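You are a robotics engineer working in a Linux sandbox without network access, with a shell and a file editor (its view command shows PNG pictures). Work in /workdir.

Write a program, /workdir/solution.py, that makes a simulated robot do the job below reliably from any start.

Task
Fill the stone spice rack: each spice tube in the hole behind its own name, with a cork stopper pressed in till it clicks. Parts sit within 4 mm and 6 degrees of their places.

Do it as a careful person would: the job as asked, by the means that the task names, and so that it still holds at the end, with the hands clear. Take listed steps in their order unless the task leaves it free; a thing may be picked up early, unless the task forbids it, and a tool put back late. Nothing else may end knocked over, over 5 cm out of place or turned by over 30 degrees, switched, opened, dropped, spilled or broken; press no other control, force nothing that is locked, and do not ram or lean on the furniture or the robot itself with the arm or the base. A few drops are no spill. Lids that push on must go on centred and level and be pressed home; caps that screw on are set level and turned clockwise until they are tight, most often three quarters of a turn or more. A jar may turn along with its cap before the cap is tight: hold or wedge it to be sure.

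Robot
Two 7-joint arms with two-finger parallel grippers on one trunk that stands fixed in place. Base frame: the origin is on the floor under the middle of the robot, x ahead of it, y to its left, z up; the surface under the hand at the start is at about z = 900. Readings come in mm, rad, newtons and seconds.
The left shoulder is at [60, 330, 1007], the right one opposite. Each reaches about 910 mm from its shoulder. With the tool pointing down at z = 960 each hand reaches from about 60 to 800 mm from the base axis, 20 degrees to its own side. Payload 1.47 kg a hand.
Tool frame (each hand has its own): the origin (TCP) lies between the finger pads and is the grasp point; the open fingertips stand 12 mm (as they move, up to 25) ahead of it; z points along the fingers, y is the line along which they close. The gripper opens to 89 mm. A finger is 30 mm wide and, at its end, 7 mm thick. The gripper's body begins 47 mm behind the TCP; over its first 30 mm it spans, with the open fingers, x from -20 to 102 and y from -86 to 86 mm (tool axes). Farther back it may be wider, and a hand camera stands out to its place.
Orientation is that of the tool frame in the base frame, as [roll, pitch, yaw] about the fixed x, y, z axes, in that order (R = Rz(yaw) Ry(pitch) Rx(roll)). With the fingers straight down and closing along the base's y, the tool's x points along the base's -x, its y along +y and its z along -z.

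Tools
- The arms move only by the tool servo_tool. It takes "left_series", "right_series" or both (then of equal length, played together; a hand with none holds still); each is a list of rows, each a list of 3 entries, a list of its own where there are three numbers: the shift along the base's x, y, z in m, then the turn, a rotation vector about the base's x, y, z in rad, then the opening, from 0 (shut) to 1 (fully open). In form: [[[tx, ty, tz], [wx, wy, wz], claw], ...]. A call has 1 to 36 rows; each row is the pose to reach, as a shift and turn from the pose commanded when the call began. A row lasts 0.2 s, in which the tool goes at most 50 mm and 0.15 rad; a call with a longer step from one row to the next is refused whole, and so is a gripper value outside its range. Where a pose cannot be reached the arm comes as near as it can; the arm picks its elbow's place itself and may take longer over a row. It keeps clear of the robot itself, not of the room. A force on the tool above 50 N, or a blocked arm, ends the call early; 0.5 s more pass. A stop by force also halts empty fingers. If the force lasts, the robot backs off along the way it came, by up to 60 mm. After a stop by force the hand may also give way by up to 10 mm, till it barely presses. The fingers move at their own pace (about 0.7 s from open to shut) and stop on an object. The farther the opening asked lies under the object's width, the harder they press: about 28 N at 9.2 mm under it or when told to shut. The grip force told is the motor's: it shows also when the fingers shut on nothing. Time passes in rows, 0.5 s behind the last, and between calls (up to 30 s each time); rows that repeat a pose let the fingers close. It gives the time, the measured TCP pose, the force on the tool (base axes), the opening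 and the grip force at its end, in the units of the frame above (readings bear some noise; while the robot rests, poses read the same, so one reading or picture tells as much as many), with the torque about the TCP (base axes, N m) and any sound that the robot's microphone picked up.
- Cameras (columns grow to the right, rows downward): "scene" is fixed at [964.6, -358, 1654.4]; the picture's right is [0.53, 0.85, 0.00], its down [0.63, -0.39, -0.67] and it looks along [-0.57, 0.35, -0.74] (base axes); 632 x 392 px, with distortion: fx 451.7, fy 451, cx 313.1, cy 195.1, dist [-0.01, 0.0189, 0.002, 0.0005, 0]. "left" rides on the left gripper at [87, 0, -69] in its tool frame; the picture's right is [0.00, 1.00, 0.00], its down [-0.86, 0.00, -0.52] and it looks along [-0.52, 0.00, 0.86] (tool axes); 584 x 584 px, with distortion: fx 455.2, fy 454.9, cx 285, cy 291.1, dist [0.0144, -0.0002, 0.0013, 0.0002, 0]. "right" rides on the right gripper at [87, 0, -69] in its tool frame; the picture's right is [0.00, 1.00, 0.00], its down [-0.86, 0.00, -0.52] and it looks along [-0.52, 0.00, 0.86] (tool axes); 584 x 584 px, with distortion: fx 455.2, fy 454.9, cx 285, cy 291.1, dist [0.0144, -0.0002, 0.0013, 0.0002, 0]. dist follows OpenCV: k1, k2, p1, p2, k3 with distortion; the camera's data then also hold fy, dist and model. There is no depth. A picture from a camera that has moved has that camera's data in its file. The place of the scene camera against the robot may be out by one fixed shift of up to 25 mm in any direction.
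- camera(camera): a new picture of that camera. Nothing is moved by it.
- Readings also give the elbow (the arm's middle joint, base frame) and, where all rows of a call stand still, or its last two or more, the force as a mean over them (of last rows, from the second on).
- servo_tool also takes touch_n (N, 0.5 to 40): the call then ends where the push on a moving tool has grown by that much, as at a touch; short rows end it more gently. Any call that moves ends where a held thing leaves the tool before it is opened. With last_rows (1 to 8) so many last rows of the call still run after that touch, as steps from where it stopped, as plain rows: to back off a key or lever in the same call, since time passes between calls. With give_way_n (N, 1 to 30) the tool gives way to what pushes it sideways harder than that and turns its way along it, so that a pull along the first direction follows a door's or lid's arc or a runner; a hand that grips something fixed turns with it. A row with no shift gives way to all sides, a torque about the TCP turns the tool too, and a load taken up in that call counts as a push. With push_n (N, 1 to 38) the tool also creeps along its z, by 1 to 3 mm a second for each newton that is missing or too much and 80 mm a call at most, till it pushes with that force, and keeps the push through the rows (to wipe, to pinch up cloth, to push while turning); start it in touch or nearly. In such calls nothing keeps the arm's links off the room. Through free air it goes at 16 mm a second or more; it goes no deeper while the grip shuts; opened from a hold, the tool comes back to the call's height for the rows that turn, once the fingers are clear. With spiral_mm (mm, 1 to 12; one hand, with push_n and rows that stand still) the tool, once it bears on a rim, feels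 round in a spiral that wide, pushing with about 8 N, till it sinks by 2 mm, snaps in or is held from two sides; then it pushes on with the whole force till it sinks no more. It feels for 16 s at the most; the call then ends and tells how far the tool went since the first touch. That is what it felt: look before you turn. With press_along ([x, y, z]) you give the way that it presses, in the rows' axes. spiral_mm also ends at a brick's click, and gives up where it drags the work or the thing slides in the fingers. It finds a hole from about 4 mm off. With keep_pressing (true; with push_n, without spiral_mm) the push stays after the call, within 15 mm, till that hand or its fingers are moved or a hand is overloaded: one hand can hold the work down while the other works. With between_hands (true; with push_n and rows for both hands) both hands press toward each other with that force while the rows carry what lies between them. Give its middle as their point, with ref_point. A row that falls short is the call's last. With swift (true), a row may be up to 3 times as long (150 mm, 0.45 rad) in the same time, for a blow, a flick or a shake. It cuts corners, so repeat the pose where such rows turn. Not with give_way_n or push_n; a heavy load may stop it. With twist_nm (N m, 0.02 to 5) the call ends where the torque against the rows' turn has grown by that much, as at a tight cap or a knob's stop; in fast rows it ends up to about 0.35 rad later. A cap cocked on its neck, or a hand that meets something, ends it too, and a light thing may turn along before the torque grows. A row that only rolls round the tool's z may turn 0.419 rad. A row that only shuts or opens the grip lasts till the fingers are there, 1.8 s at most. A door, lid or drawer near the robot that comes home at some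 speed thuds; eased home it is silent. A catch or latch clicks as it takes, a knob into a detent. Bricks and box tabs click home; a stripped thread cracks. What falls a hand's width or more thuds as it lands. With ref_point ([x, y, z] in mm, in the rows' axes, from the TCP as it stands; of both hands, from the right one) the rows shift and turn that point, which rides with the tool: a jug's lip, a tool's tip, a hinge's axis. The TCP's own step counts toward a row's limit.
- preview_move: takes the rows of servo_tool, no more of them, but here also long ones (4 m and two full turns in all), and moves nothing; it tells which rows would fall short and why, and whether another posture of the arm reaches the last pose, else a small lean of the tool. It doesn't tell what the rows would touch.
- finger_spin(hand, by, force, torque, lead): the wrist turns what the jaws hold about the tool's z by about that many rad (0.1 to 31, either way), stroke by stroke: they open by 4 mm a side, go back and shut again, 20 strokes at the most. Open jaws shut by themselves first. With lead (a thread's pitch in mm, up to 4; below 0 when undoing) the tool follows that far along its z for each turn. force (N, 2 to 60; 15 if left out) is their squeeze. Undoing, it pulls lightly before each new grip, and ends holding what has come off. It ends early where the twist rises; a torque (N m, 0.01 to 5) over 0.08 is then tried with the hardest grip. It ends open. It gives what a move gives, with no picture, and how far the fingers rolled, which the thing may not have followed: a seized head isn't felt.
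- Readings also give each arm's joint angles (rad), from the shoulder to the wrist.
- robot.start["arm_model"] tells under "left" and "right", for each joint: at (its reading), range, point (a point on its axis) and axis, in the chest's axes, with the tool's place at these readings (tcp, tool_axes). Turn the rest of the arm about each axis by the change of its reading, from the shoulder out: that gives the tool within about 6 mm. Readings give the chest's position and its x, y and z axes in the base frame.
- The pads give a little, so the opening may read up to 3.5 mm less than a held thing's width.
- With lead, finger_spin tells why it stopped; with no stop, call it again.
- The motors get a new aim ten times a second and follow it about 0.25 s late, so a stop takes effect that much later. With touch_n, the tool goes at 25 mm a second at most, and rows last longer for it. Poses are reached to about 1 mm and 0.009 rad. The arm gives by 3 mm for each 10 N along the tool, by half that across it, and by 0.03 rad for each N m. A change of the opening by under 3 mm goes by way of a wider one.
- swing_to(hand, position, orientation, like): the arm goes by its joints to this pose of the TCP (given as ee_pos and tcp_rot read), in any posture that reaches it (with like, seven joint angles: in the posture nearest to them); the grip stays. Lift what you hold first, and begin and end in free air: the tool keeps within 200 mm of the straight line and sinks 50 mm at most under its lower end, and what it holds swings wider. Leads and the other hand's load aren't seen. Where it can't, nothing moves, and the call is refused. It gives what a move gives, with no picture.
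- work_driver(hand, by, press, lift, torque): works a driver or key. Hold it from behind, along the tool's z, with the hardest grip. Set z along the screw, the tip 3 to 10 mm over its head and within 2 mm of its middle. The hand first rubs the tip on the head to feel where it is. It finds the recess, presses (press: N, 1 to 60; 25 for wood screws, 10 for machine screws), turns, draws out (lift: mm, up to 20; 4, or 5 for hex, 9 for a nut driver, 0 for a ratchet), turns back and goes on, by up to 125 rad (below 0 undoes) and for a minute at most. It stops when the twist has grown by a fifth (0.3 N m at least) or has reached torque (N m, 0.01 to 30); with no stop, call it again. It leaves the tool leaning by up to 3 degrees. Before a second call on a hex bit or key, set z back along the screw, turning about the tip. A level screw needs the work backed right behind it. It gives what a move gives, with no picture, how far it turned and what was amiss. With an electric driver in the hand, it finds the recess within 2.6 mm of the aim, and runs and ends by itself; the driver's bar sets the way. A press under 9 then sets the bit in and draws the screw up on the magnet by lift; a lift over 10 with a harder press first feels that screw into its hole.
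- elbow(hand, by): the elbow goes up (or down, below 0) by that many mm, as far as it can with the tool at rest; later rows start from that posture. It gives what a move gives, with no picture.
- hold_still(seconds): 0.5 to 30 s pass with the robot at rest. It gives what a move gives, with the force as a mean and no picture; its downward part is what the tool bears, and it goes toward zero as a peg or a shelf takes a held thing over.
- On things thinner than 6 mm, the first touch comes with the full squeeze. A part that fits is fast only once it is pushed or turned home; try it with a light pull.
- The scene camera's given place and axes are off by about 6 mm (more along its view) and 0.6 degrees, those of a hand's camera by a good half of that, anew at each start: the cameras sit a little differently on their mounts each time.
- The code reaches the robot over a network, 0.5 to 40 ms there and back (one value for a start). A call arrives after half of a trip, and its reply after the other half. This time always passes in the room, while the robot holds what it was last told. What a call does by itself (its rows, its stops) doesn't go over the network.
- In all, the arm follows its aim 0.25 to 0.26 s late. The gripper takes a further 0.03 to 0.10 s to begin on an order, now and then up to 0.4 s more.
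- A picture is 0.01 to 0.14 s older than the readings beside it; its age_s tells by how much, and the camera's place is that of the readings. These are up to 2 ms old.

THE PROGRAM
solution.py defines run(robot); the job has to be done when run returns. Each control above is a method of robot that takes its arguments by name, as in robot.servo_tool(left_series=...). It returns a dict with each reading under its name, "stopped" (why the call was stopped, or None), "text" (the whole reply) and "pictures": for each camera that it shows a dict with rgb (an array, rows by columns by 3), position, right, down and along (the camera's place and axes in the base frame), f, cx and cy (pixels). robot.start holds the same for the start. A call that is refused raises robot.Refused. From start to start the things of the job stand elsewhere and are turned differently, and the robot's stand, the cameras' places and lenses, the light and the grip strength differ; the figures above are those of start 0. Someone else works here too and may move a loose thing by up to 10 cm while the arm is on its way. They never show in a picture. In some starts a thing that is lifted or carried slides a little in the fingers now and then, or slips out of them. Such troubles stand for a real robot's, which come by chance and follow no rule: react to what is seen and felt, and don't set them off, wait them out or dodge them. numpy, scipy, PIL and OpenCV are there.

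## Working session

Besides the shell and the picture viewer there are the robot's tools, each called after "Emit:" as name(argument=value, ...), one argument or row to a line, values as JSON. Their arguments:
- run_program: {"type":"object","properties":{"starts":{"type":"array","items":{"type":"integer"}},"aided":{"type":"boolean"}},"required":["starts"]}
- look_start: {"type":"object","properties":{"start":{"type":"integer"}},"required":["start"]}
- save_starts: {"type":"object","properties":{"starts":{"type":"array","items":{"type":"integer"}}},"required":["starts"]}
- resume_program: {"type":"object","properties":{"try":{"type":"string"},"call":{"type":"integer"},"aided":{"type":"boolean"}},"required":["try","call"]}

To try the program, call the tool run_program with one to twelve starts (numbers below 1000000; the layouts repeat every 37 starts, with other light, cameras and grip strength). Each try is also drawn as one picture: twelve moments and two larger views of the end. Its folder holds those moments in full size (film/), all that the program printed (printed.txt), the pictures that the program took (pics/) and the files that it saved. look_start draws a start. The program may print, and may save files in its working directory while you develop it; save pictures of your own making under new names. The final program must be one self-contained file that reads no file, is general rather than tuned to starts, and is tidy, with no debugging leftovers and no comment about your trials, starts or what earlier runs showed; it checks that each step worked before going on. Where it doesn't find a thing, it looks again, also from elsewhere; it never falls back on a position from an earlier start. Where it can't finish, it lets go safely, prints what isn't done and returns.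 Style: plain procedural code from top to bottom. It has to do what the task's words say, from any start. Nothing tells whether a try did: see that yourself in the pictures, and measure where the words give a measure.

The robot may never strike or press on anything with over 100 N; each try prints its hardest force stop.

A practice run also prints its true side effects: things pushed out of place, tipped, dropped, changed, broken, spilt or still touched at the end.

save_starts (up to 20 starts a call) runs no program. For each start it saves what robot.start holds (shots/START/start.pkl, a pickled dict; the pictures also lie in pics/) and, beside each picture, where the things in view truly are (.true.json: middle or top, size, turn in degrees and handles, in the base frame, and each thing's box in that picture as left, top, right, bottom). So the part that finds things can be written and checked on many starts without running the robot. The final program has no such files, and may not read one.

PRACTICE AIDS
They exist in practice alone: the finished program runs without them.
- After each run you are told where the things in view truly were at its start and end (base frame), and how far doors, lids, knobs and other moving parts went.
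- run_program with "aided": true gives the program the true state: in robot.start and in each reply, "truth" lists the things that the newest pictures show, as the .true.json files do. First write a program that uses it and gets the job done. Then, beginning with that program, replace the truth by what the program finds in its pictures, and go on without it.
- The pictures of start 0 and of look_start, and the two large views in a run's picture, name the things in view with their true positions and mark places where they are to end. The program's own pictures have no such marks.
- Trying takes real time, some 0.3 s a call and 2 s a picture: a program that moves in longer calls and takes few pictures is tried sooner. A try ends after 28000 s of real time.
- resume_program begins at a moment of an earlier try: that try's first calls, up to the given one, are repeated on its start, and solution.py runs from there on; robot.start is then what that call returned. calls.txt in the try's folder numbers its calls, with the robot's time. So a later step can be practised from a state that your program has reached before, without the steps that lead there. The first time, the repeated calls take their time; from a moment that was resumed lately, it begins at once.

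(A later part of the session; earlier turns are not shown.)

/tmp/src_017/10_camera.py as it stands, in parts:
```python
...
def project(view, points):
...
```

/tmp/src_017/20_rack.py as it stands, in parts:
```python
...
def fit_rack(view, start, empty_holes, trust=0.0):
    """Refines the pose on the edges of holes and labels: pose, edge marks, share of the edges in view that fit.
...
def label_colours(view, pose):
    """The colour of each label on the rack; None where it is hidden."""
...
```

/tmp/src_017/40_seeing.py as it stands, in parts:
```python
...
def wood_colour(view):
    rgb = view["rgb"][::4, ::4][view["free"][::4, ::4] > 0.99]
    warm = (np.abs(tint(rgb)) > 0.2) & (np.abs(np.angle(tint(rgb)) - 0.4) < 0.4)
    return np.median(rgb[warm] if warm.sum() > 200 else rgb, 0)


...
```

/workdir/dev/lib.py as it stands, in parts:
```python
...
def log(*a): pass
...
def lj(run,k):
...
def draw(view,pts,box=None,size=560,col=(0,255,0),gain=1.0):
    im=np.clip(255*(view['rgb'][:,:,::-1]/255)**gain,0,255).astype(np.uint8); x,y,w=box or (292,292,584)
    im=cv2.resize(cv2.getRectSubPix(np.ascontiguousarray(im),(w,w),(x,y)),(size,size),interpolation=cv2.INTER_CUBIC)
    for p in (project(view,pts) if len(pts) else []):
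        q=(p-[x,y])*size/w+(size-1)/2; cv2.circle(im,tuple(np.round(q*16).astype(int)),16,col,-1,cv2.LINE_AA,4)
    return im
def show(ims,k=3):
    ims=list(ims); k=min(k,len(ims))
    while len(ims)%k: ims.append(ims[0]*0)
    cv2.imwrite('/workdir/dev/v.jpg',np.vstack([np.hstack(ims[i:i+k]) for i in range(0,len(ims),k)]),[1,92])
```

```bash
cd /workdir; grep -n "^find_tubes\|^is_that\|^plan .*\(cinn\|orange\)\|^SETBACK\|^TRUTH \(cinn\|orange\)" runs/017_start239/log.txt | cut -c1-110 | tr '\n' ';'; python - <<'E'
exec(open('dev/lib.py').read())
L=open('runs/017_start239/log.txt').read().split('\n')
ft=[i for i,l in enumerate(L) if l.startswith('find_tubes')]
pics=[[int(l.split()[1]) for l in L[:i] if l.startswith('  PIC')][-1] for i in ft]
ims=[]
job,hand,view=lj('017_start239',1); ims.append(draw(view,[],size=480))
for k in pics[:2]:
    job,hand,view=lj('017_start239',k); c=project(view,np.array([470,360,960.]))
    ims.append(draw(view,[],box=(c[0],c[1],330),size=480))
print(job['names'], wood_colour(view))
show(ims)
E
```

```text
106:find_tubes 0 7 0;115:find_tubes 4 7 5.784891431911515;130:find_tubes 7 7 28.3396757845835;131:TRUTH cinnamon tube [439.4 362.  908. ] [-0.6  1. ] ;136:TRUTH orange peel tube [433.4 314.3 908. ] [-0.6  0.3] ;184:is_that_tube 0.0;235:is_that_tube 0.0;276:plan [1.62, 0.23, -1.43, 'cinnamon', 'left', None];285:is_that_tube 0.0;286:TRUTH cinnamon [439.27 362.1  908.  ] [-0.73  0.1 ] ;333:is_that_tube 0.0;378:is_that_tube 0.0;421:is_that_tube 0.0;459:plan [0.32, 0.33, -0.03, 'orange peel', 'left', None];467:is_that_tube 0.0;468:TRUTH orange peel [432.96 314.04 908.  ] [-1.04  0.04] ;821:SETBACK a part is no longer where it was;['orange peel', 'cloves', 'star anise', 'cardamom', 'cinnamon', 'allspice', 'ginger'] [254. 162.  99.]
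```

View /workdir/dev/v.jpg

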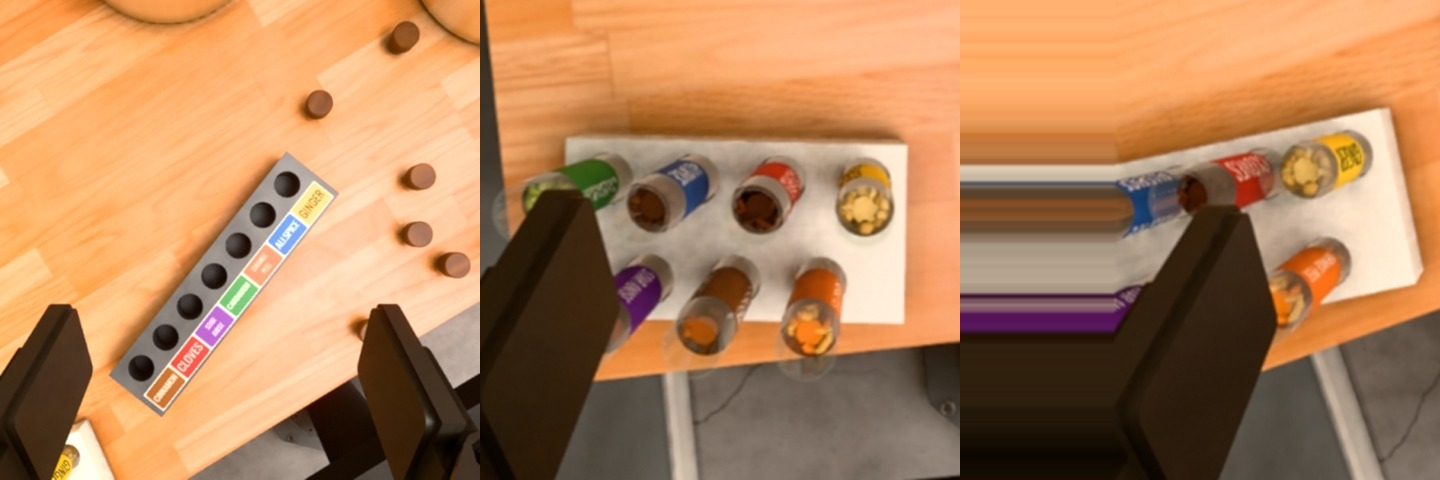

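```bash
cd /workdir; cat > dev/t38.py <<'E'
exec(open('dev/lib.py').read())
data={}; seen=set()
for run in sorted(glob.glob('runs/01[1-7]_*'),reverse=True):
    name=run.split('/')[1]; s=name.split('start')[1]
    if s in seen or not glob.glob(run+'/j020.pkl'): continue
    seen.add(s); rows=[]
    for k in range(1,15):
        job,hand,view=lj(name,k); nxt=pickle.load(open(f'{run}/j{k+1:03d}.pkl','rb'))
        if nxt['rack'] is None: continue
        pose,marks,share=fit_rack(view,nxt['rack'],range(7))
        if share>0.65: rows.append(np.array([c if c is not None else [np.nan]*3 for c in label_colours(view,pose)]))
    data[name]=np.array(rows)
pickle.dump(data,open('/tmp/labels.pkl','wb')); print(len(data),sum(len(v) for v in data.values()))
np.set_printoptions(precision=0); print(data['017_start239'][:4].reshape(4,-1))
E
python dev/t38.py; for r in runs/01[2-7]*; do awk '/^plan/{exit} /^find_tubes/{m=$4;n++} END{printf "%d/%d ", m,n}' $r/log.txt; done; echo; grep -h "^is_that" runs/01[2-7]*/log.txt | awk '$2>0.01{printf "%.1f ",$2} END{print NR}'
```

```text
50 669
[[204. 119.  56. 246.  89.  75. 195. 113. 208. 129. 203. 126. 249. 172. 134. 128. 172. 245. 253. 239. 161.]
 [140.  94.  49. 190.  63.  52. 122.  81. 160.  77. 146.  93. 203. 130.  93.  75. 124. 195. 209. 194. 122.]
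 [164. 107.  50. 222.  78.  69. 146.  94. 195.  84. 164. 103. 227. 130.  74.  67. 121. 195. 230. 206.  98.]
 [ nan  nan  nan 232.  71.  59. 153.  91. 208.  84. 178. 107. 235. 144.  99.  61. 120. 198. 233. 207.  87.]]
0/0 0/0 0/0 0/0 0/0 0/0 0/0 0/0 0/0 0/0 0/0 0/0 29/3 21/2 22/3 29/3 26/3 20/2 30/3 15/2 38/4 16/2 27/3 15/2 14/2 16/2 17/2 19/3 0/0 0/0 19/2 0/0 0/0 0/0 0/0 30/3 0/0 0/0 0/0 0/0 0/0 0/0 0/0 0/0 0/0 0/0 0/0 0/0 0/0 0/0 0/0 0/0 
0.0 0.0 0.0 0.0 0.0 0.0 0.0 0.0 0.0 0.0 0.0 0.0 0.0 0.0 0.0 0.0 0.0 0.0 0.0 0.0 0.0 0.0 0.0 0.0 0.0 0.0 0.0 0.0 0.0 0.0 0.0 0.0 0.0 0.0 0.0 0.0 0.0 0.0 0.0 0.0 0.0 0.0 0.0 0.0 0.0 0.0 0.0 0.0 0.0 0.0 0.0 0.0 0.0 0.0 0.0 0.0 0.0 0.0 0.0 0.0 0.0 0.0 0.0 0.0 0.0 0.0 0.0 0.0 0.0 0.0 0.0 0.0 0.0 0.0 0.0 0.0 0.0 0.9 0.3 0.5 0.1 0.9 1.4 357
```

```bash
cd /workdir && wc -l src/*.py && cat src/00_head.py src/20_rack.py
```

```text
   89 src/00_head.py
  142 src/10_camera.py
  105 src/15_shapes.py
  131 src/20_rack.py
  188 src/30_motion.py
  422 src/40_seeing.py
  133 src/45_fallen.py
  277 src/50_planning.py
  241 src/60_handling.py
   97 src/70_job.py
 1825 total
"""Fills the stone spice rack: each tube into the hole behind its name, then a cork pressed into each tube.

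Lengths are in mm, angles in rad, places in the robot's base frame. The hands work leaning away from
the robot with their cameras on top: that gives them more reach, and the cameras look straight down.
A hand's attitude is a heading (the way it points, seen from above) and a tilt (from straight down).
"""
import itertools

import cv2
import numpy as np
from scipy.ndimage import gaussian_filter1d
from scipy.optimize import least_squares, linear_sum_assignment
from scipy.spatial.transform import Rotation

UP = np.array([0.0, 0.0, 1.0])
TABLE = 900.0

# The rack, in its own frame.
LABELS = {"cinnamon": (150, 90, 35), "cloves": (220, 40, 35), "star anise": (125, 60, 160),
          "cardamom": (55, 140, 75), "orange peel": (245, 125, 45), "allspice": (50, 110, 190),
          "ginger": (245, 205, 70)}
# How the tubes look in light that gives the table this colour: the label on the side, and the spice from above.
WOOD = (220, 143, 87)
LOOKS = {"cinnamon": [(95, 50, 15), (125, 75, 55)], "cloves": [(130, 35, 20), (80, 60, 45)],
         "star anise": [(70, 25, 75), (100, 65, 50)], "cardamom": [(40, 70, 25), (125, 125, 70)],
         "orange peel": [(135, 60, 10), (195, 110, 55)], "allspice": [(35, 55, 90), (85, 70, 55)],
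         "ginger": [(145, 105, 10), (165, 135, 80)]}
RACK_HALF = np.array([157.5, 37.5])
RACK_TOP = TABLE + 38
PITCH = 43.0
HOLES = np.array([(PITCH * k, 14.2) for k in range(-3, 4)])
HOLE_RADIUS = 14.3
HOLE_FLOOR = TABLE + 8
STRIP = (-34.8, -6.1)
LABEL_HALF = 20.0
# Discs that cover the rack as seen from above: x, y, radius.
RACK_DISCS = [(x, 0, 41.5) for x in np.linspace(-117, 117, 8)] + [
    (i * x, j * y, radius) for x, y, radius in ((139, 19, 20), (152, 32, 7)) for i in (1, -1) for j in (1, -1)]

# The parts. band: radius, lower and upper height and top bevel of what shows best (a tube's label, a cork's head).
# top: the height of the surface that shows from above (the spice, the cork's top).
# grip: the height at which the tool's axis crosses the part's; ahead: how far that lies ahead of the TCP.
# seat: the height of the part's foot when it is in place. open, loose: finger gaps to take it and to let go.
# pushes: the forces (N) with which it is pushed home, the gentlest first.
# rests: how it may lie after a fall, as the lean of its axis and the height of its band's middle.
# tilts: the range of the hand's tilt in which it can be stood on the table.
TUBE = {"radius": 13.5, "height": 110.0, "band": (13.6, 41.5, 86.0, 0.0), "top": 74.0, "grip": 88.0,
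        "ahead": 7.0, "seat": HOLE_FLOOR, "open": 36.0, "loose": 33.0, "pushes": (7, 12),
        "rests": [(np.pi / 2, 13.5)], "tilts": (-0.66, 1.26)}
CORK = {"radius": 15.0, "height": 27.0, "band": (15.0, 15.7, 26.0, 1.25), "top": 27.0, "grip": 20.5,
        "ahead": 15.5, "seat": HOLE_FLOOR + 97, "open": 39.5, "loose": 36.0, "pushes": (7, 12, 20),
        "rests": [(0.0, 20.85), (1.27, 15.9), (np.pi / 2, 15.0), (np.pi, 6.15)], "tilts": (-0.46, 1.02)}
CARRIER_TOP = TABLE + 30
POT_RADIUS, POT_TOP, POT_HANDLE = 118.0, TABLE + 150, 45.0
PLANT_RADIUS, PLANT_TOP = 100.0, TABLE + 240

# The robot.
SHOULDERS = {"left": np.array([60.0, 330.0, 1007.0]), "right": np.array([60.0, -330.0, 1007.0])}
WRIST_BEHIND, WRIST_ASIDE, ARM_SPAN = 247.0, 76.0, 632.0
PARKING = {"left": np.array([480.0, 340.0, 1200.0]), "right": np.array([480.0, -450.0, 1200.0])}
ELBOW_ASIDE = 420.0
FULL_GAP = 89.0
CAMERA_AT = np.array([87.0, 0.0, -69.0])
CAMERA_AXES = np.array([[0, -0.8556, -0.5176], [1, 0, 0], [0, -0.5176, 0.8556]])
LOOK_TILT = np.radians(31)
HAND_BOXES = [((-28, -55, -80), (28, 55, -47)), ((-38, -55, -160), (38, 55, -80)),
              ((-60, -40, -125), (-28, 40, -85)), ((28, -30, -110), (110, 30, -58)),
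              ((-48, -48, -300), (48, 48, -160)), ((-128, -92, -295), (-48, 92, -198))]
FREE_HEIGHT = TABLE + 190
CARRY_HEIGHT = TABLE + 240
SURVEY_HEIGHT = TABLE + 340
TILTS = np.radians([6, 13, 19, 25, 31, 37, 43, 49, 55, 60])
HEADINGS = np.radians(np.arange(-150, 151, 4))

# When to give up: steps in all, and setbacks in a row.
MOST_STEPS, MOST_SETBACKS = 70, 6


class Setback(Exception):
    """A step did not work out; the program looks again and goes on from what it finds."""


def finger_boxes(gap):
    """One finger with its links as boxes in the tool frame."""
    inner, tip = gap / 2, np.sqrt(55.0 ** 2 - (gap / 2 - 9) ** 2) - 29.9
    return [((-15, inner, tip - 8), (15, inner + 7, tip)),
            ((-16, inner, tip - 48), (16, inner + 13.5, tip - 8)),
            ((-19, inner, tip - 62), (19, inner + 32, tip - 42)),
            ((-12, inner + 10, tip - 85), (12, 60 + 0.6 * inner, tip - 55))]
# ---------------------------------------------------------------- seeing the rack


def on_body(pose, local, z):
    """Base-frame points of a thing that lies flat at pose (x, y, heading)."""
    local = np.asarray(local, float)
    return at_height(pose, z) + local[..., :1] * flat(pose[2]) + local[..., 1:2] * flat(pose[2] + np.pi / 2)


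def hole_place(pose, hole, z=RACK_TOP):
    return on_body(pose, HOLES[hole], z)


def rack_outline(empty_holes):
    """Points and normals of the edges on the rack's top that grow brighter along the normal."""
    ring = flat_ring(24)[:, :2]
    points = [HOLES[k] + HOLE_RADIUS * ring for k in empty_holes]
    normals = [ring] * len(points)
    along, across = np.arange(-146, 147, 4.0), np.linspace(-30.5, -10.5, 7)
    for y, sign in ((STRIP[1], -1), (STRIP[0], 1)):
        points.append(np.c_[along, np.full_like(along, y)])
        normals.append(np.tile([0, sign], (len(along), 1)))
    for x, _ in HOLES:
        for side in (1, -1):
            points.append(np.c_[np.full_like(across, x + side * LABEL_HALF), across])
            normals.append(np.tile([side, 0], (len(across), 1)))
    kinds = np.concatenate([np.full(len(p), 0 if k < len(empty_holes) else 1 if k < len(empty_holes) + 2 else 2)
                            for k, p in enumerate(points)])
    return np.vstack(points), np.vstack(normals).astype(float), kinds


def search_rack(view, middle, span, names=None):
    """The rack's rough pose, from its grey top and its row of labels."""
    step = 3.0
    grid = level_grid(middle, span + 160, step, RACK_TOP)
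    rgb, free = sample(view, "rgb", grid), sample(view, "free", grid)
    colour, bright = tint(rgb), rgb.max(-1)
    wood = np.abs(colour) > 0.2
    if wood.sum() < 50:
        return np.array([middle[0], middle[1], 0.0])
    wood_tint = np.median(colour[wood].real) + 1j * np.median(colour[wood].imag)
    stone = np.clip(3 - 4 * np.abs(colour) / abs(wood_tint), 0, 1) * (bright < 0.85 * np.median(bright[wood]))
    stone = ((stone - 0.3) * free).astype(np.float32)
    unlike_wood = np.clip(np.abs(np.angle(colour * np.conj(wood_tint))) / 0.3 - 0.3, 0, 1)
    labels = {name: like_label(rgb, name) * unlike_wood * free for name in LABELS}
    layers = [labels[name] for name in names] if names else [np.max(list(labels.values()), 0)] * 7
    layers = [layer.astype(np.float32) for layer in layers]
    top = [(x, y) for x in np.linspace(-152, 152, 15) for y in (0, 33)]
    beside = [(x, 46) for x in np.linspace(-150, 150, 8)] + [(x, y) for x in (-166, 166) for y in (0, 15, 30)]
    label = np.array([(x, y) for x in (-15, 0, 15) for y in (-28, -11)])
    best = (-np.inf, None)
    for heading in np.radians(np.arange(0, 360, 2.5)):
        origin = (0, 0, heading)
        score = shifted_sum(stone, on_body(origin, top, 0), step)
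        score -= 0.5 * shifted_sum(stone, on_body(origin, beside, 0), step)
        for (x, _), layer in zip(HOLES, layers):
            score += shifted_sum(layer, on_body(origin, label + [x, 0], 0), step)
        cell = np.unravel_index(np.argmax(score), score.shape)
        if score[cell] > best[0]:
            best = (score[cell], np.array([*grid[cell][:2], heading]))
    return best[1]


def rack_misses(view, pose, marks):
    """How far (mm) each marked edge pixel lies from its place on the rack."""
    pixels, local, normals, _ = marks
    return ((onto_plane(view, pixels, RACK_TOP) - on_body(pose, local, RACK_TOP))
            * on_body((0, 0, pose[2]), normals, 0)).sum(1)


def fit_rack(view, start, empty_holes, trust=0.0):
    """Refines the pose on the edges of holes and labels: pose, edge marks, share of the edges in view that fit.

    With trust, the pose is held toward the one given, so that a small piece of the rack is enough.
    A camera that hasn't been calibrated may show the rack a little too large or too small.
    """
    local, normals, kinds = rack_outline(empty_holes)
    stiffness = np.r_[trust * np.array([1, 1, 300]), 0.5, 0.5, 0.5, 1e3 if view["mount"].any() else 20]
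    first = numbers = np.r_[start, 0, 0, 0, 0]
    for reach in (2.0, 1.2) if trust else (7.0, 4.0, 2.0, 1.2):
        points = on_body(numbers, local * (1 + numbers[6]), RACK_TOP)
        towards = on_body((0, 0, numbers[2]), normals, 0)
        shift, strength = find_edges(view, points, towards, reach, 1)
        good = strength > 0.03
        if good.sum() < (8 if trust else 40):
            return numbers[:3], None, 0.0
        marks = (project(view, points + shift[:, None] * towards)[good], local[good], normals[good], kinds[good])
        leverage = (marks[1] * marks[2]).sum(1)
        fit = least_squares(lambda v: np.r_[rack_misses(view, v, marks) - v[3:6][marks[3]] - v[6] * leverage,
                                            stiffness * (v - first)],
                            numbers, loss="cauchy", f_scale=reach / 4, x_scale=[1, 1, 0.01, 1, 1, 1, 0.01])
        numbers = fit.x
    close = np.abs(fit.fun[:good.sum()]) < 0.6
    pinned = trust > 0 or (np.abs(marks[2][close, 0]) > 0.7).sum() >= 12
    return numbers[:3], tuple(m[close] for m in marks), pinned * close.sum() / (strength > 0).sum()


def label_colours(view, pose):
    """The colour of each label on the rack; None where it is hidden."""
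    patch = np.array([(x, y) for x in np.linspace(-16, 16, 9) for y in (-31.5, -30, -11, -9.5)])
    colours = []
    for x, _ in HOLES:
        points = on_body(pose, patch + [x, 0], RACK_TOP)
        seen = sample(view, "free", points) > 0.99
        colours.append(np.median(sample(view, "rgb", points)[seen], 0) if seen.sum() > 10 else None)
    return colours


def overhang(view, pose):
    """How much the rack's top differs in colour from end to end: much where the pose is out by a hole."""
    points = on_body(pose, [[(x, y) for y in range(0, 33, 4)] for x in np.arange(-3.5, 4) * PITCH], RACK_TOP)
    free, rgb = sample(view, "free", points) > 0.99, sample(view, "rgb", points)
    colours = np.array([tint(np.median(row[seen], 0)) for row, seen in zip(rgb, free) if seen.sum() > 2] or [0])
    return np.abs(colours - np.median(colours.real) - 1j * np.median(colours.imag)).max() + 8 - len(colours)


def solve_mount(sightings, pose):
    """The camera's error on its mount and the rack's pose that agree with all sightings, and the misfit in mm."""
    def misses(v):
        parts = [(rack_misses(remount(view, v[:6]), v[6:9], marks) - v[9 + 3 * k:12 + 3 * k][marks[3]])
                 * 250 / (view["at"][2] - RACK_TOP) for k, (view, marks) in enumerate(sightings)]
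        return np.concatenate(parts + [v[:3] * 0.05, v[3:6] * 30, v[9:] * 0.5])

    extra = 3 * len(sightings)
    start = np.r_[np.zeros(6), pose, np.zeros(extra)]
    scale = np.r_[1, 1, 1, 0.003, 0.003, 0.003, 1, 1, 0.005, np.ones(extra)]
    fit = least_squares(misses, start, x_scale=scale)
    fit = least_squares(misses, fit.x, x_scale=scale, loss="soft_l1", f_scale=0.2)
    return fit.x[:6], fit.x[6:9], float(np.sqrt(np.mean(fit.fun[:-6 - extra] ** 2)))
```

```bash
cd /workdir && cat src/40_seeing.py
```

```text
# ---------------------------------------------------------------- finding the things


def standing(job, part=None):
    """The tubes and corks whose place is known, other than those in a hand."""
    held = [id(grip["thing"]) for grip in job["held"].values() if grip]
    return [thing for thing in job["things"] if id(thing) not in held and part in (None, thing["part"])]


def loose(job, part):
    return [thing for thing in standing(job, part) if thing["hole"] is None]


def in_hole(job, part, hole):
    return next((thing for thing in standing(job, part) if thing["hole"] == hole), None)


def forget(job, thing):
    job["things"] = [other for other in job["things"] if other is not thing]


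def lose(job, thing, reason):
    """Raises a setback after which this part is searched for, beginning at its last place."""
    forget(job, thing)
    job["lost"] = thing
    raise Setback(reason)


def missing(job):
    """The tubes, and one of the corks, whose place is not known."""
    known = [thing.get("name") for thing in job["things"]]
    tubes = [{"part": TUBE, "name": name} for name in job["names"] if name not in known]
    return tubes + [{"part": CORK}] * (known.count(None) < 7)


def lying_places(job):
    """Points along the fallen parts that had to be left lying for now."""
    return [place for places in job["lying"].values() for place in places]


def set_rack(job, pose):
    job["rack"] = pose
    for thing in standing(job):
        if thing["hole"] is not None:
            thing["foot"] = hole_place(pose, thing["hole"], thing["part"]["seat"])


def look(job, hand):
    picture = job["robot"].camera(camera=hand)["pictures"][hand]
    log_picture(job, hand, picture)
    return make_view(picture, job["mount"][hand], finger_gap(job, hand))


def look_at(job, hand, point, height, heading=None, tilt=LOOK_TILT):
    """A picture with this point in its middle, as far as the arm reaches; height is that of the TCP."""
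    axes = tool_axes(bearing(hand, point) if heading is None else heading, held_tilt(job, hand, tilt))
    camera, sight = axes @ CAMERA_AT, axes @ CAMERA_AXES[:, 2]
    travel(job, hand, point - camera + sight * (height + camera[2] - point[2]) / sight[2], axes)
    stay(job, hand)
    return look(job, hand)


def without(view, job, things, rack=False):
    """The view with these things, what the hands hold and, if asked, the rack marked as hidden."""
    view = {**view, "free": view["free"].copy()}
    rods = [(thing["part"], thing["foot"], UP) for thing in things]
    rods += [(held["part"], *held_pose(job, hand)) for hand, held in job["held"].items() if held]
    for part, foot, axis in rods:
        ring = (part["radius"] + 1) * flat_ring(12)
        blank_out(view, np.vstack([foot + ring, foot + ring + part["height"] * axis]))
    if rack:
        corners = RACK_HALF * [(1, 1), (1, -1), (-1, 1), (-1, -1)]
        blank_out(view, np.vstack([on_body(job["rack"], corners, z) for z in (TABLE, RACK_TOP)]))
    return view


def racked(job):
    return [thing for thing in standing(job) if thing["hole"] is not None]


def empty_holes(job):
    return [hole for hole in range(7) if not in_hole(job, TUBE, hole)]


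def labels_agree(view, pose, names):
    """Whether the labels in view fit their names better than those of their neighbours."""
    colours = label_colours(view, pose)
    shown = [k for k in range(7) if colours[k] is not None]
    misfit = [np.mean([min(colour_gap(colours[k], LABELS[names[k + shift]]), 1.0) if 0 <= k + shift < 7 else 0.5
                       for k in shown] or [0]) for shift in (0, -2, -1, 1, 2)]
    return np.argmin(misfit) == 0


def check_rack(job, view, trust=0.0):
    """Refines the rack's pose if the view shows the rack where it was; gives the edge marks, or None."""
    view = without(view, job, standing(job, TUBE))
    pose, marks, share = fit_rack(view, job["rack"], empty_holes(job), trust)
    log("check_rack", pose - job["rack"], round(share, 2), 0 if marks is None else len(marks[0]))
    if share < 0.65 or not labels_agree(view, pose, job["names"]):
        return None
    set_rack(job, pose)
    return marks


def shows_rack(job, view):
    """Whether enough of the rack's edges lie in the view to tell if it has moved."""
    points = on_body(job["rack"], rack_outline(empty_holes(job))[0], RACK_TOP)
    return (sample(without(view, job, standing(job, TUBE)), "free", points) > 0.99).sum() > 40


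def settle_rack(job, view, rough):
    """Fixes the rack's pose near a rough one, which may be out by whole holes; reads its labels the first time."""
    best = (0, None, None)
    for slip in (0, 1, -1, 2, -2):
        pose = rough + PITCH * slip * flat(rough[2])
        tubes = [{**thing, "foot": hole_place(pose, thing["hole"], thing["part"]["seat"])} for thing in racked(job)]
        clear = without(view, job, tubes)
        pose, marks, share = fit_rack(clear, pose, empty_holes(job))
        colours, names = label_colours(clear, pose), job["names"]
        if not names and all(colour is not None for colour in colours) and overhang(clear, pose) < 0.15:
            names = name_colours(colours, list(LABELS))
        log("find_rack", slip, pose, round(share, 2), bool(names), marks and len(marks[0]), overhang(clear, pose))
        if share > 0.65 and len(marks[0]) > best[0] and names and labels_agree(clear, pose, names):
            best = (len(marks[0]), pose, names)
    if best[2]:
        job["names"] = best[2]
        set_rack(job, best[1])
        log_truth(job, "rack", best[1])
    return bool(best[2])


def find_rack(job, hand):
    """Looks for the rack from high up, from several places if need be."""
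    middle = job["rack"][:2] if job["names"] else np.array([600, 0])
    for shift in ((0, 0), (0, 130), (0, -130), (130, 0), (-100, 0), (0, 260), (0, -260)):
        aim = at_height(middle + shift, RACK_TOP)
        for _ in range(2):
            hand = hand if job["held"][hand] and abs(aim[1]) < 250 else hand_for(aim, hand)
            view = look_at(job, hand, aim, SURVEY_HEIGHT)
            rough = search_rack(without(view, job, []), aim, 200, job["names"])
            if settle_rack(job, view, rough):
                return
            aim = at_height(rough, RACK_TOP) - 60 * flat(bearing(hand, rough))
    raise Setback("the rack is not to be seen")


def calibrate(job, hand):
    """Works out how the hand's camera sits on its mount from pictures of the rack taken in several attitudes."""
    stations = [(0, 130, 0.0, 31), (0, 0, 0.8, 35), (90, 0, 0.3, 43), (-90, 0, -0.2, 22), (0, 0, -0.8, 35),
                (30, 40, -0.4, 45)]
    sightings = []
    for along, higher, turn, tilt in stations * 4:
        before = job["rack"]
        point = on_body(before, (along, 0), RACK_TOP)
        view = look_at(job, hand, point, FREE_HEIGHT + higher, bearing(hand, point) + turn, np.radians(tilt))
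        marks = check_rack(job, view)
        if marks is not None:
            sightings.append((view, marks))
        else:
            find_rack(job, hand)
        if np.linalg.norm((job["rack"] - before) * [1, 1, 150]) > 14:
            sightings = []
        if len(sightings) >= len(stations):
            mount, pose, misfit = solve_mount(sightings, job["rack"])
            log("mount", hand, mount[:3], np.degrees(mount[3:]), round(misfit, 2))
            if misfit < 0.7:
                job["mount"][hand] = mount
                set_rack(job, pose)
                log_truth(job, "rack", pose)
                return
            sightings.pop(0)
    raise Setback(f"the {hand} camera could not be checked against the rack")


def wood_colour(view):
    rgb = view["rgb"][::4, ::4][view["free"][::4, ::4] > 0.99]
    warm = (np.abs(tint(rgb)) > 0.2) & (np.abs(np.angle(tint(rgb)) - 0.4) < 0.4)
    return np.median(rgb[warm] if warm.sum() > 200 else rgb, 0)


def name_costs(view, foot, others, names):
    """For each name, how badly it fits the label and the spice of the tube that stands here among the others."""
    points = skin(TUBE, view["at"], foot, UP)
    rays, spokes = unit(view["at"] - points), (points - foot) * [1, 1, 0]
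    shown = sample(view, "free", points) > 0.99
    for other in others:
        for z in other[2] + np.linspace(0, TUBE["height"], 12):
            crossing = points + rays * ((z - points[:, 2]) / rays[:, 2])[:, None]
            shown &= (z < points[:, 2]) | (np.linalg.norm((crossing - other)[:, :2], axis=1) > TUBE["radius"] + 2)
    label = shown & ((rays * spokes).sum(1) > 1.4) & (np.abs(points[:, 2] - foot[2] - 63) < 17) \
        & (np.linalg.norm(spokes, axis=1) > 13)
    spice = shown & (np.linalg.norm(spokes, axis=1) < 10)
    costs = np.zeros(len(names))
    for k, (patch, percentile, spread) in enumerate([(label, 50, (0.11, 0.06, 0.25)), (spice, 70, (0.16, 0.1, 0.2))]):
        if patch.sum() > 20 + 40 * k:
            seen = np.percentile(sample(view, "rgb", points[patch]), percentile, axis=0)
            wanted = np.array([LOOKS[name][k] for name in names], float)
            hue = tint(seen) - tint(wanted)
            shade = np.log((seen.max() + 1) / wood_colour(view).max() * max(WOOD) / wanted.max(1))
            costs += 4 * np.log1p(((np.c_[hue.real, hue.imag, shade] / spread) ** 2).sum(1) / 4)
    return costs


def name_tubes(job, views, feet, names):
    """A name for each of these tubes, and how much worse the next best choice of names would fit."""
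    costs = np.zeros((len(feet), len(names)))
    for row, foot in zip(costs, feet):
        for view in views:
            if fit_standing([view], TUBE["band"], foot, (1.5,))[1] > 0.35:
                row += name_costs(view, foot, [other for other in feet if other is not foot], names)
        for tube in loose(job, TUBE):
            row[names.index(tube["name"])] -= 10 * (np.linalg.norm(tube["foot"] - foot) < 3)
    rows, best = linear_sum_assignment(costs)
    rivals = [costs + 1e3 * np.outer(rows == row, np.arange(len(names)) == best[row]) for row in rows]
    margin = min(rival[linear_sum_assignment(rival)].sum() for rival in rivals) - costs[rows, best].sum()
    return [names[k] for k in best], margin


def floor_under(views, foot):
    """The height at which the tube here stands: in the pale carrier, or on the table."""
    ring, pale, in_view = at_height(foot, CARRIER_TOP) + 19 * flat_ring(36), 0, 0
    for view in views:
        rgb, free, wood = sample(view, "rgb", ring), sample(view, "free", ring), wood_colour(view)
        pale += free @ ((np.abs(tint(rgb)) < 0.5 * np.abs(tint(wood))) & (rgb.min(1) > 1.1 * wood[2]))
        in_view += free.sum()
    return HOLE_FLOOR if pale > 0.22 * in_view else TABLE


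def spot_tubes(views, middle, span):
    """The feet of upright tubes that at least two of the views agree on, the clearest first."""
    found = []
    grid = level_grid(middle, span, 1.25, HOLE_FLOOR + TUBE["band"][2] - 4)
    for top in peaks(ring_map(views, grid, TUBE["band"][0]), grid, 0.25, 24, 24):
        foot, _ = fit_standing(views, TUBE["band"], at_height(top, HOLE_FLOOR - 4), (4.0, 2.5), rise=4.0)
        foot, share = fit_standing(views, TUBE["band"], at_height(foot, floor_under(views, foot)), (3.0, 2.0, 1.5))
        shares = sorted(fit_standing([view], TUBE["band"], foot, (1.5,))[1] for view in views)
        log("spot_tube", foot, round(share, 2), np.round(shares, 2)) if shares[-2] > 0.3 else 0
        if share > 0.5 and shares[-2] > 0.4 and all(np.linalg.norm(foot - other) > 22 for _, other in found):
            found.append((share, foot.round(1)))
    return [foot for _, foot in sorted(found, key=lambda pair: -pair[0])]


def find_tubes(job):
    """Finds the upright tubes that are not in the rack yet, and looks until it can tell them apart."""
    names = [name for name in job["names"] if all(thing.get("name") != name for thing in racked(job))]
    expected = [tube["foot"] for tube in loose(job, TUBE)]
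    if len(expected) < len(names) and job["lost"] and job["lost"]["part"] is TUBE:
        expected.append(job["lost"]["foot"])
    views, feet, found, margin = [], [], [], 0
    for shift in ((0, 30), (-60, -70), (70, -40), (-80, 40), (40, -150), (130, 40), (-120, -120), (0, -280)):
        unseen = [place for place in expected if all(np.linalg.norm((place - foot)[:2]) > 22 for foot in feet)]
        middle = np.mean(unseen or feet or [(550, 250, 0)], 0)
        aim = at_height(middle[:2] + shift, TABLE)
        view = look_at(job, hand_for(aim, "left"), aim, SURVEY_HEIGHT - 50)
        views.append(without(view, job, racked(job), rack=True))
        fresh = spot_tubes(views[-3:], middle, 280) if len(views) > 1 else []
        feet = (fresh + [foot for foot in feet if all(np.linalg.norm(foot - new) > 22 for new in fresh)])[:len(names)]
        if feet:
            found, margin = name_tubes(job, views, feet, names)
        log("find_tubes", len(feet), len(names), margin)
        if len(feet) == len(names) and margin > 12:
            break
    if feet and margin < 3:
        raise Setback("the tubes can't be told apart")
    job["things"] = racked(job) + loose(job, CORK)
    for name, foot in zip(found, feet):
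        job["things"].append({"part": TUBE, "name": name, "foot": foot, "hole": None})
        log_truth(job, name + " tube", foot)
    job["sockets"] += [foot for foot in feet
                       if foot[2] > TABLE + 4 and all(np.linalg.norm(foot - known) > 8 for known in job["sockets"])]


def woody(view, points):
    """The share of these points, of those in view, that show the warm colours of wood and cork."""
    colour, free = tint(sample(view, "rgb", points)), sample(view, "free", points)
    return (free * (np.abs(colour) > 0.13) * (np.abs(np.angle(colour) - 0.4) < 0.55)).sum() / (free.sum() + 1e-6)


def looks_like_cork(view, foot):
    """Whether the view shows a dark brown top here, with the table round it."""
    top = foot + CORK["height"] * UP + 8 * flat_ring(12)
    shade = np.median(sample(view, "rgb", top)[:, 0]) / wood_colour(view)[0]
    log("looks_like_cork", foot, round(shade, 2), woody(view, top), woody(view, foot + 30 * flat_ring(24)))
    return 0.3 < shade < 0.8 and woody(view, top) > 0.7 and woody(view, foot + 30 * flat_ring(24)) > 0.5


def spot_corks(job, view, middle, span):
    """The feet of the corks that stand on the table round this point."""
    view = without(view, job, standing(job, TUBE) + racked(job), rack=True)
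    grid = level_grid(middle, span, 1.25, TABLE + CORK["band"][2])
    fits = [fit_standing([view], CORK["band"], at_height(top, TABLE))
            for top in peaks(ring_map([view], grid, CORK["radius"]), grid, 0.45, 26, 14)]
    return [foot for foot, share in fits if share > 0.4 and looks_like_cork(view, foot) and in_the_open(job, foot)]


def note_corks(job, view, middle, span):
    """Brings the list of corks up to date with what this view shows."""
    feet = spot_corks(job, view, middle, span)
    clear = without(view, job, standing(job, TUBE) + racked(job), rack=True)
    for cork in loose(job, CORK):
        rim = cork["foot"] + CORK["height"] * UP + CORK["radius"] * flat_ring(12)
        if any(np.linalg.norm(foot - cork["foot"]) < 25 for foot in feet):
            cork["foot"] = feet.pop(int(np.argmin([np.linalg.norm(foot - cork["foot"]) for foot in feet])))
        elif np.abs(rim - middle)[:, :2].max() < span and sample(clear, "free", rim).min() > 0.99:
            forget(job, cork)
    job["things"] += [{"part": CORK, "foot": foot, "hole": None} for foot in feet
                      if all(np.linalg.norm((foot - place)[:2]) > 20 for place in lying_places(job))]


def note_pots(job, views):
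    """Notes big round things, so that the hands keep away from them."""
    grid = level_grid((700, -200), 520, 2.5, TABLE)
    clear = [without(view, job, standing(job), rack=True) for view in views]
    for middle in peaks(ring_map(clear, grid, POT_RADIUS), grid, 0.28, 2 * POT_RADIUS, 3):
        others = np.array([thing["foot"] for thing in standing(job)] + job["pots"] + [at_height(job["rack"], TABLE)])
        if np.linalg.norm(others - middle, axis=1).min() > POT_RADIUS and middle[0] > others[:, 0].min():
            job["pots"].append(middle)
            log("pot", middle)


def note_plants(job, view):
    """Notes tall green things, so that the hands keep away from them."""
    colour = tint(view["rgb"])
    green = np.uint8((np.abs(colour) > 0.25) & (np.abs(np.angle(colour) - 1.6) < 0.5))
    _, _, blobs, middles = cv2.connectedComponentsWithStats(cv2.morphologyEx(green, cv2.MORPH_CLOSE, np.ones((7, 7))))
    for blob, middle in zip(blobs[1:], middles[1:]):
        if blob[cv2.CC_STAT_AREA] > 900:
            job["plants"].append(at_height(onto_plane(view, middle, PLANT_TOP - 80)[0], TABLE))
            log("plant", job["plants"][-1])


def bulky_things(job, margin):
    """The pots and plants as upright cylinders: x, y, radius with this margin, top."""
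    return ([(*pot[:2], POT_RADIUS + margin, POT_TOP) for pot in job["pots"]]
            + [(*plant[:2], PLANT_RADIUS + margin, PLANT_TOP) for plant in job["plants"]])


def in_the_open(job, place):
    """Whether this place lies outside the pots and well away from the plants."""
    return (all(np.linalg.norm(place - pot) > POT_RADIUS for pot in job["pots"])
            and all(np.linalg.norm(place - plant) > PLANT_RADIUS + 50 for plant in job["plants"]))


def find_corks(job):
    """Looks over the table until it has found a cork for each tube that lacks one."""
    wanted = sum(not in_hole(job, CORK, hole) for hole in range(7))
    views = []
    for spot in ((600, -290), (470, -270), (600, -60), (700, -330), (480, -430), (480, -60), (560, 170)):
        views.append(look_at(job, hand_for(spot), at_height(spot, TABLE), SURVEY_HEIGHT))
        note_corks(job, views[-1], at_height(spot, TABLE), 340)
        if len(views) > 1 and len(loose(job, CORK)) >= wanted:
            break
    note_pots(job, views)
    log_truth(job, "cork", [cork["foot"] for cork in loose(job, CORK)])


def held_pose(job, hand):
    """Foot and axis of what the hand holds."""
    place, axes = hand_pose(job, hand)
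    return place + axes @ job["held"][hand]["foot"], axes @ job["held"][hand]["axis"]


def skin(part, eye, foot, axis):
    """Points on the opaque surfaces of a part that show from the eye."""
    radius, low, high, _ = part["band"]
    near = unit(np.cross(np.cross(axis, eye - foot + 1e-3), axis))
    spokes = flat_ring(72) @ np.array([near, np.cross(axis, near), axis])
    facing = spokes[spokes @ (eye - foot) > radius + 2]
    wall = (foot + radius * facing + np.arange(low, high, 1.5)[:, None, None] * axis).reshape(-1, 3)
    top = np.vstack([foot + part["top"] * axis + r * spokes[::int(14 / r)] for r in np.arange(1, radius - 1, 1.0)])
    opening = top + (eye - top) * (max(high - part["top"], 0) / ((eye - top) @ axis))[:, None]
    return np.vstack([wall, top[np.linalg.norm(np.cross(opening - foot, axis), axis=1) < radius]])


def detail(view):
    """The view with a layer that has its fine pattern alone, free of light and shade."""
    pattern = cv2.GaussianBlur(view["log"], (0, 0), 1.0) - cv2.GaussianBlur(view["log"], (0, 0), 3.0)
    return {**view, "detail": np.tanh(pattern / 0.04)}


def note_hold(job, hand, thing, view):
    """Records how a part that has just been gripped lies in the hand, and what it looks like there."""
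    part, (place, axes) = thing["part"], hand_pose(job, hand)
    foot, _ = fit_standing([view], part["band"], thing["foot"], (1.0, 0.5))
    log("note_hold", (foot - thing["foot"]) @ axes, (foot - place) @ axes)
    points = skin(part, view["at"], foot, UP)
    job["held"][hand] = {"thing": thing, "part": part,
                         "foot": (foot - place) @ axes * [1, 0, 1], "axis": unit(UP @ axes * [1, 0, 1]),
                         "gripped": (place, axes, foot, UP), "camera": {key: view[key] for key in ("at", "axes")},
                         "skin": points, "pattern": sample(detail(view), "detail", points)}


def see_held(job, hand, view):
    """Finds how far the part has slid and turned in the fingers, by its pattern and outline as they were at first."""
    held = job["held"][hand]
    part, (place, axes, foot, axis), view = held["part"], held["gripped"], {**detail(view), **held["camera"]}
    middle, ways = foot + axis * part["height"] / 2, np.array([np.cross(axis, axes[:, 1]), axes[:, 1], -axis])
    outline, across = band_outline(view["at"], foot, axis, *part["band"])

    def moved(points, slides):
        turns = Rotation.from_rotvec(slides[:, 3:] * ways[1]).as_matrix().transpose(0, 2, 1)
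        return (points - middle) @ turns + (middle + slides[:, :3] @ ways)[:, None]

    def likeness(slides, every):
        seen = sample(view, "detail", moved(held["skin"][::every], slides)).reshape(len(slides), -1)
        return (unit(seen) @ unit(held["pattern"][::every].ravel())
                + outline_score(view, moved(outline[::2], slides), across[::2])
                - np.abs(slides) @ [0.04, 0.02, 0.003, 40 / part["height"]])

    steps = np.array([1.0, 0.5, 1.5, 0.02])
    slides = np.array(list(itertools.product(range(-3, 4), [0], range(-2, 16), range(-9, 10)))) * steps
    slides = slides[np.argsort(likeness(slides, 5))[-6:]]
    for scale in (0.5, 0.5, 0.25):
        slides = (slides[:, None] + scale * steps * list(itertools.product((0, -1, 1), repeat=4))).reshape(-1, 4)
        slides = slides[np.argsort(likeness(slides, 2))[-3:]]
    best, unmoved = likeness(np.array([slides[-1], np.zeros(4)]), 1)
    slid = best > unmoved + (0.12 if best > 0.95 else 0.3)
    if best > 0.6:
        ends = (moved(np.array([foot, foot + axis]), slides[-1:] * slid)[0] - place) @ axes
        held["foot"], held["axis"] = ends[0] * [1, 0, 1], unit((ends[1] - ends[0]) * [1, 0, 1])
    log("see_held", slides[-1][:3], round(np.degrees(slides[-1][3]), 1), round(best, 2), round(unmoved, 2), "SLID" if slid else "")
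    log_held(job, hand)
```

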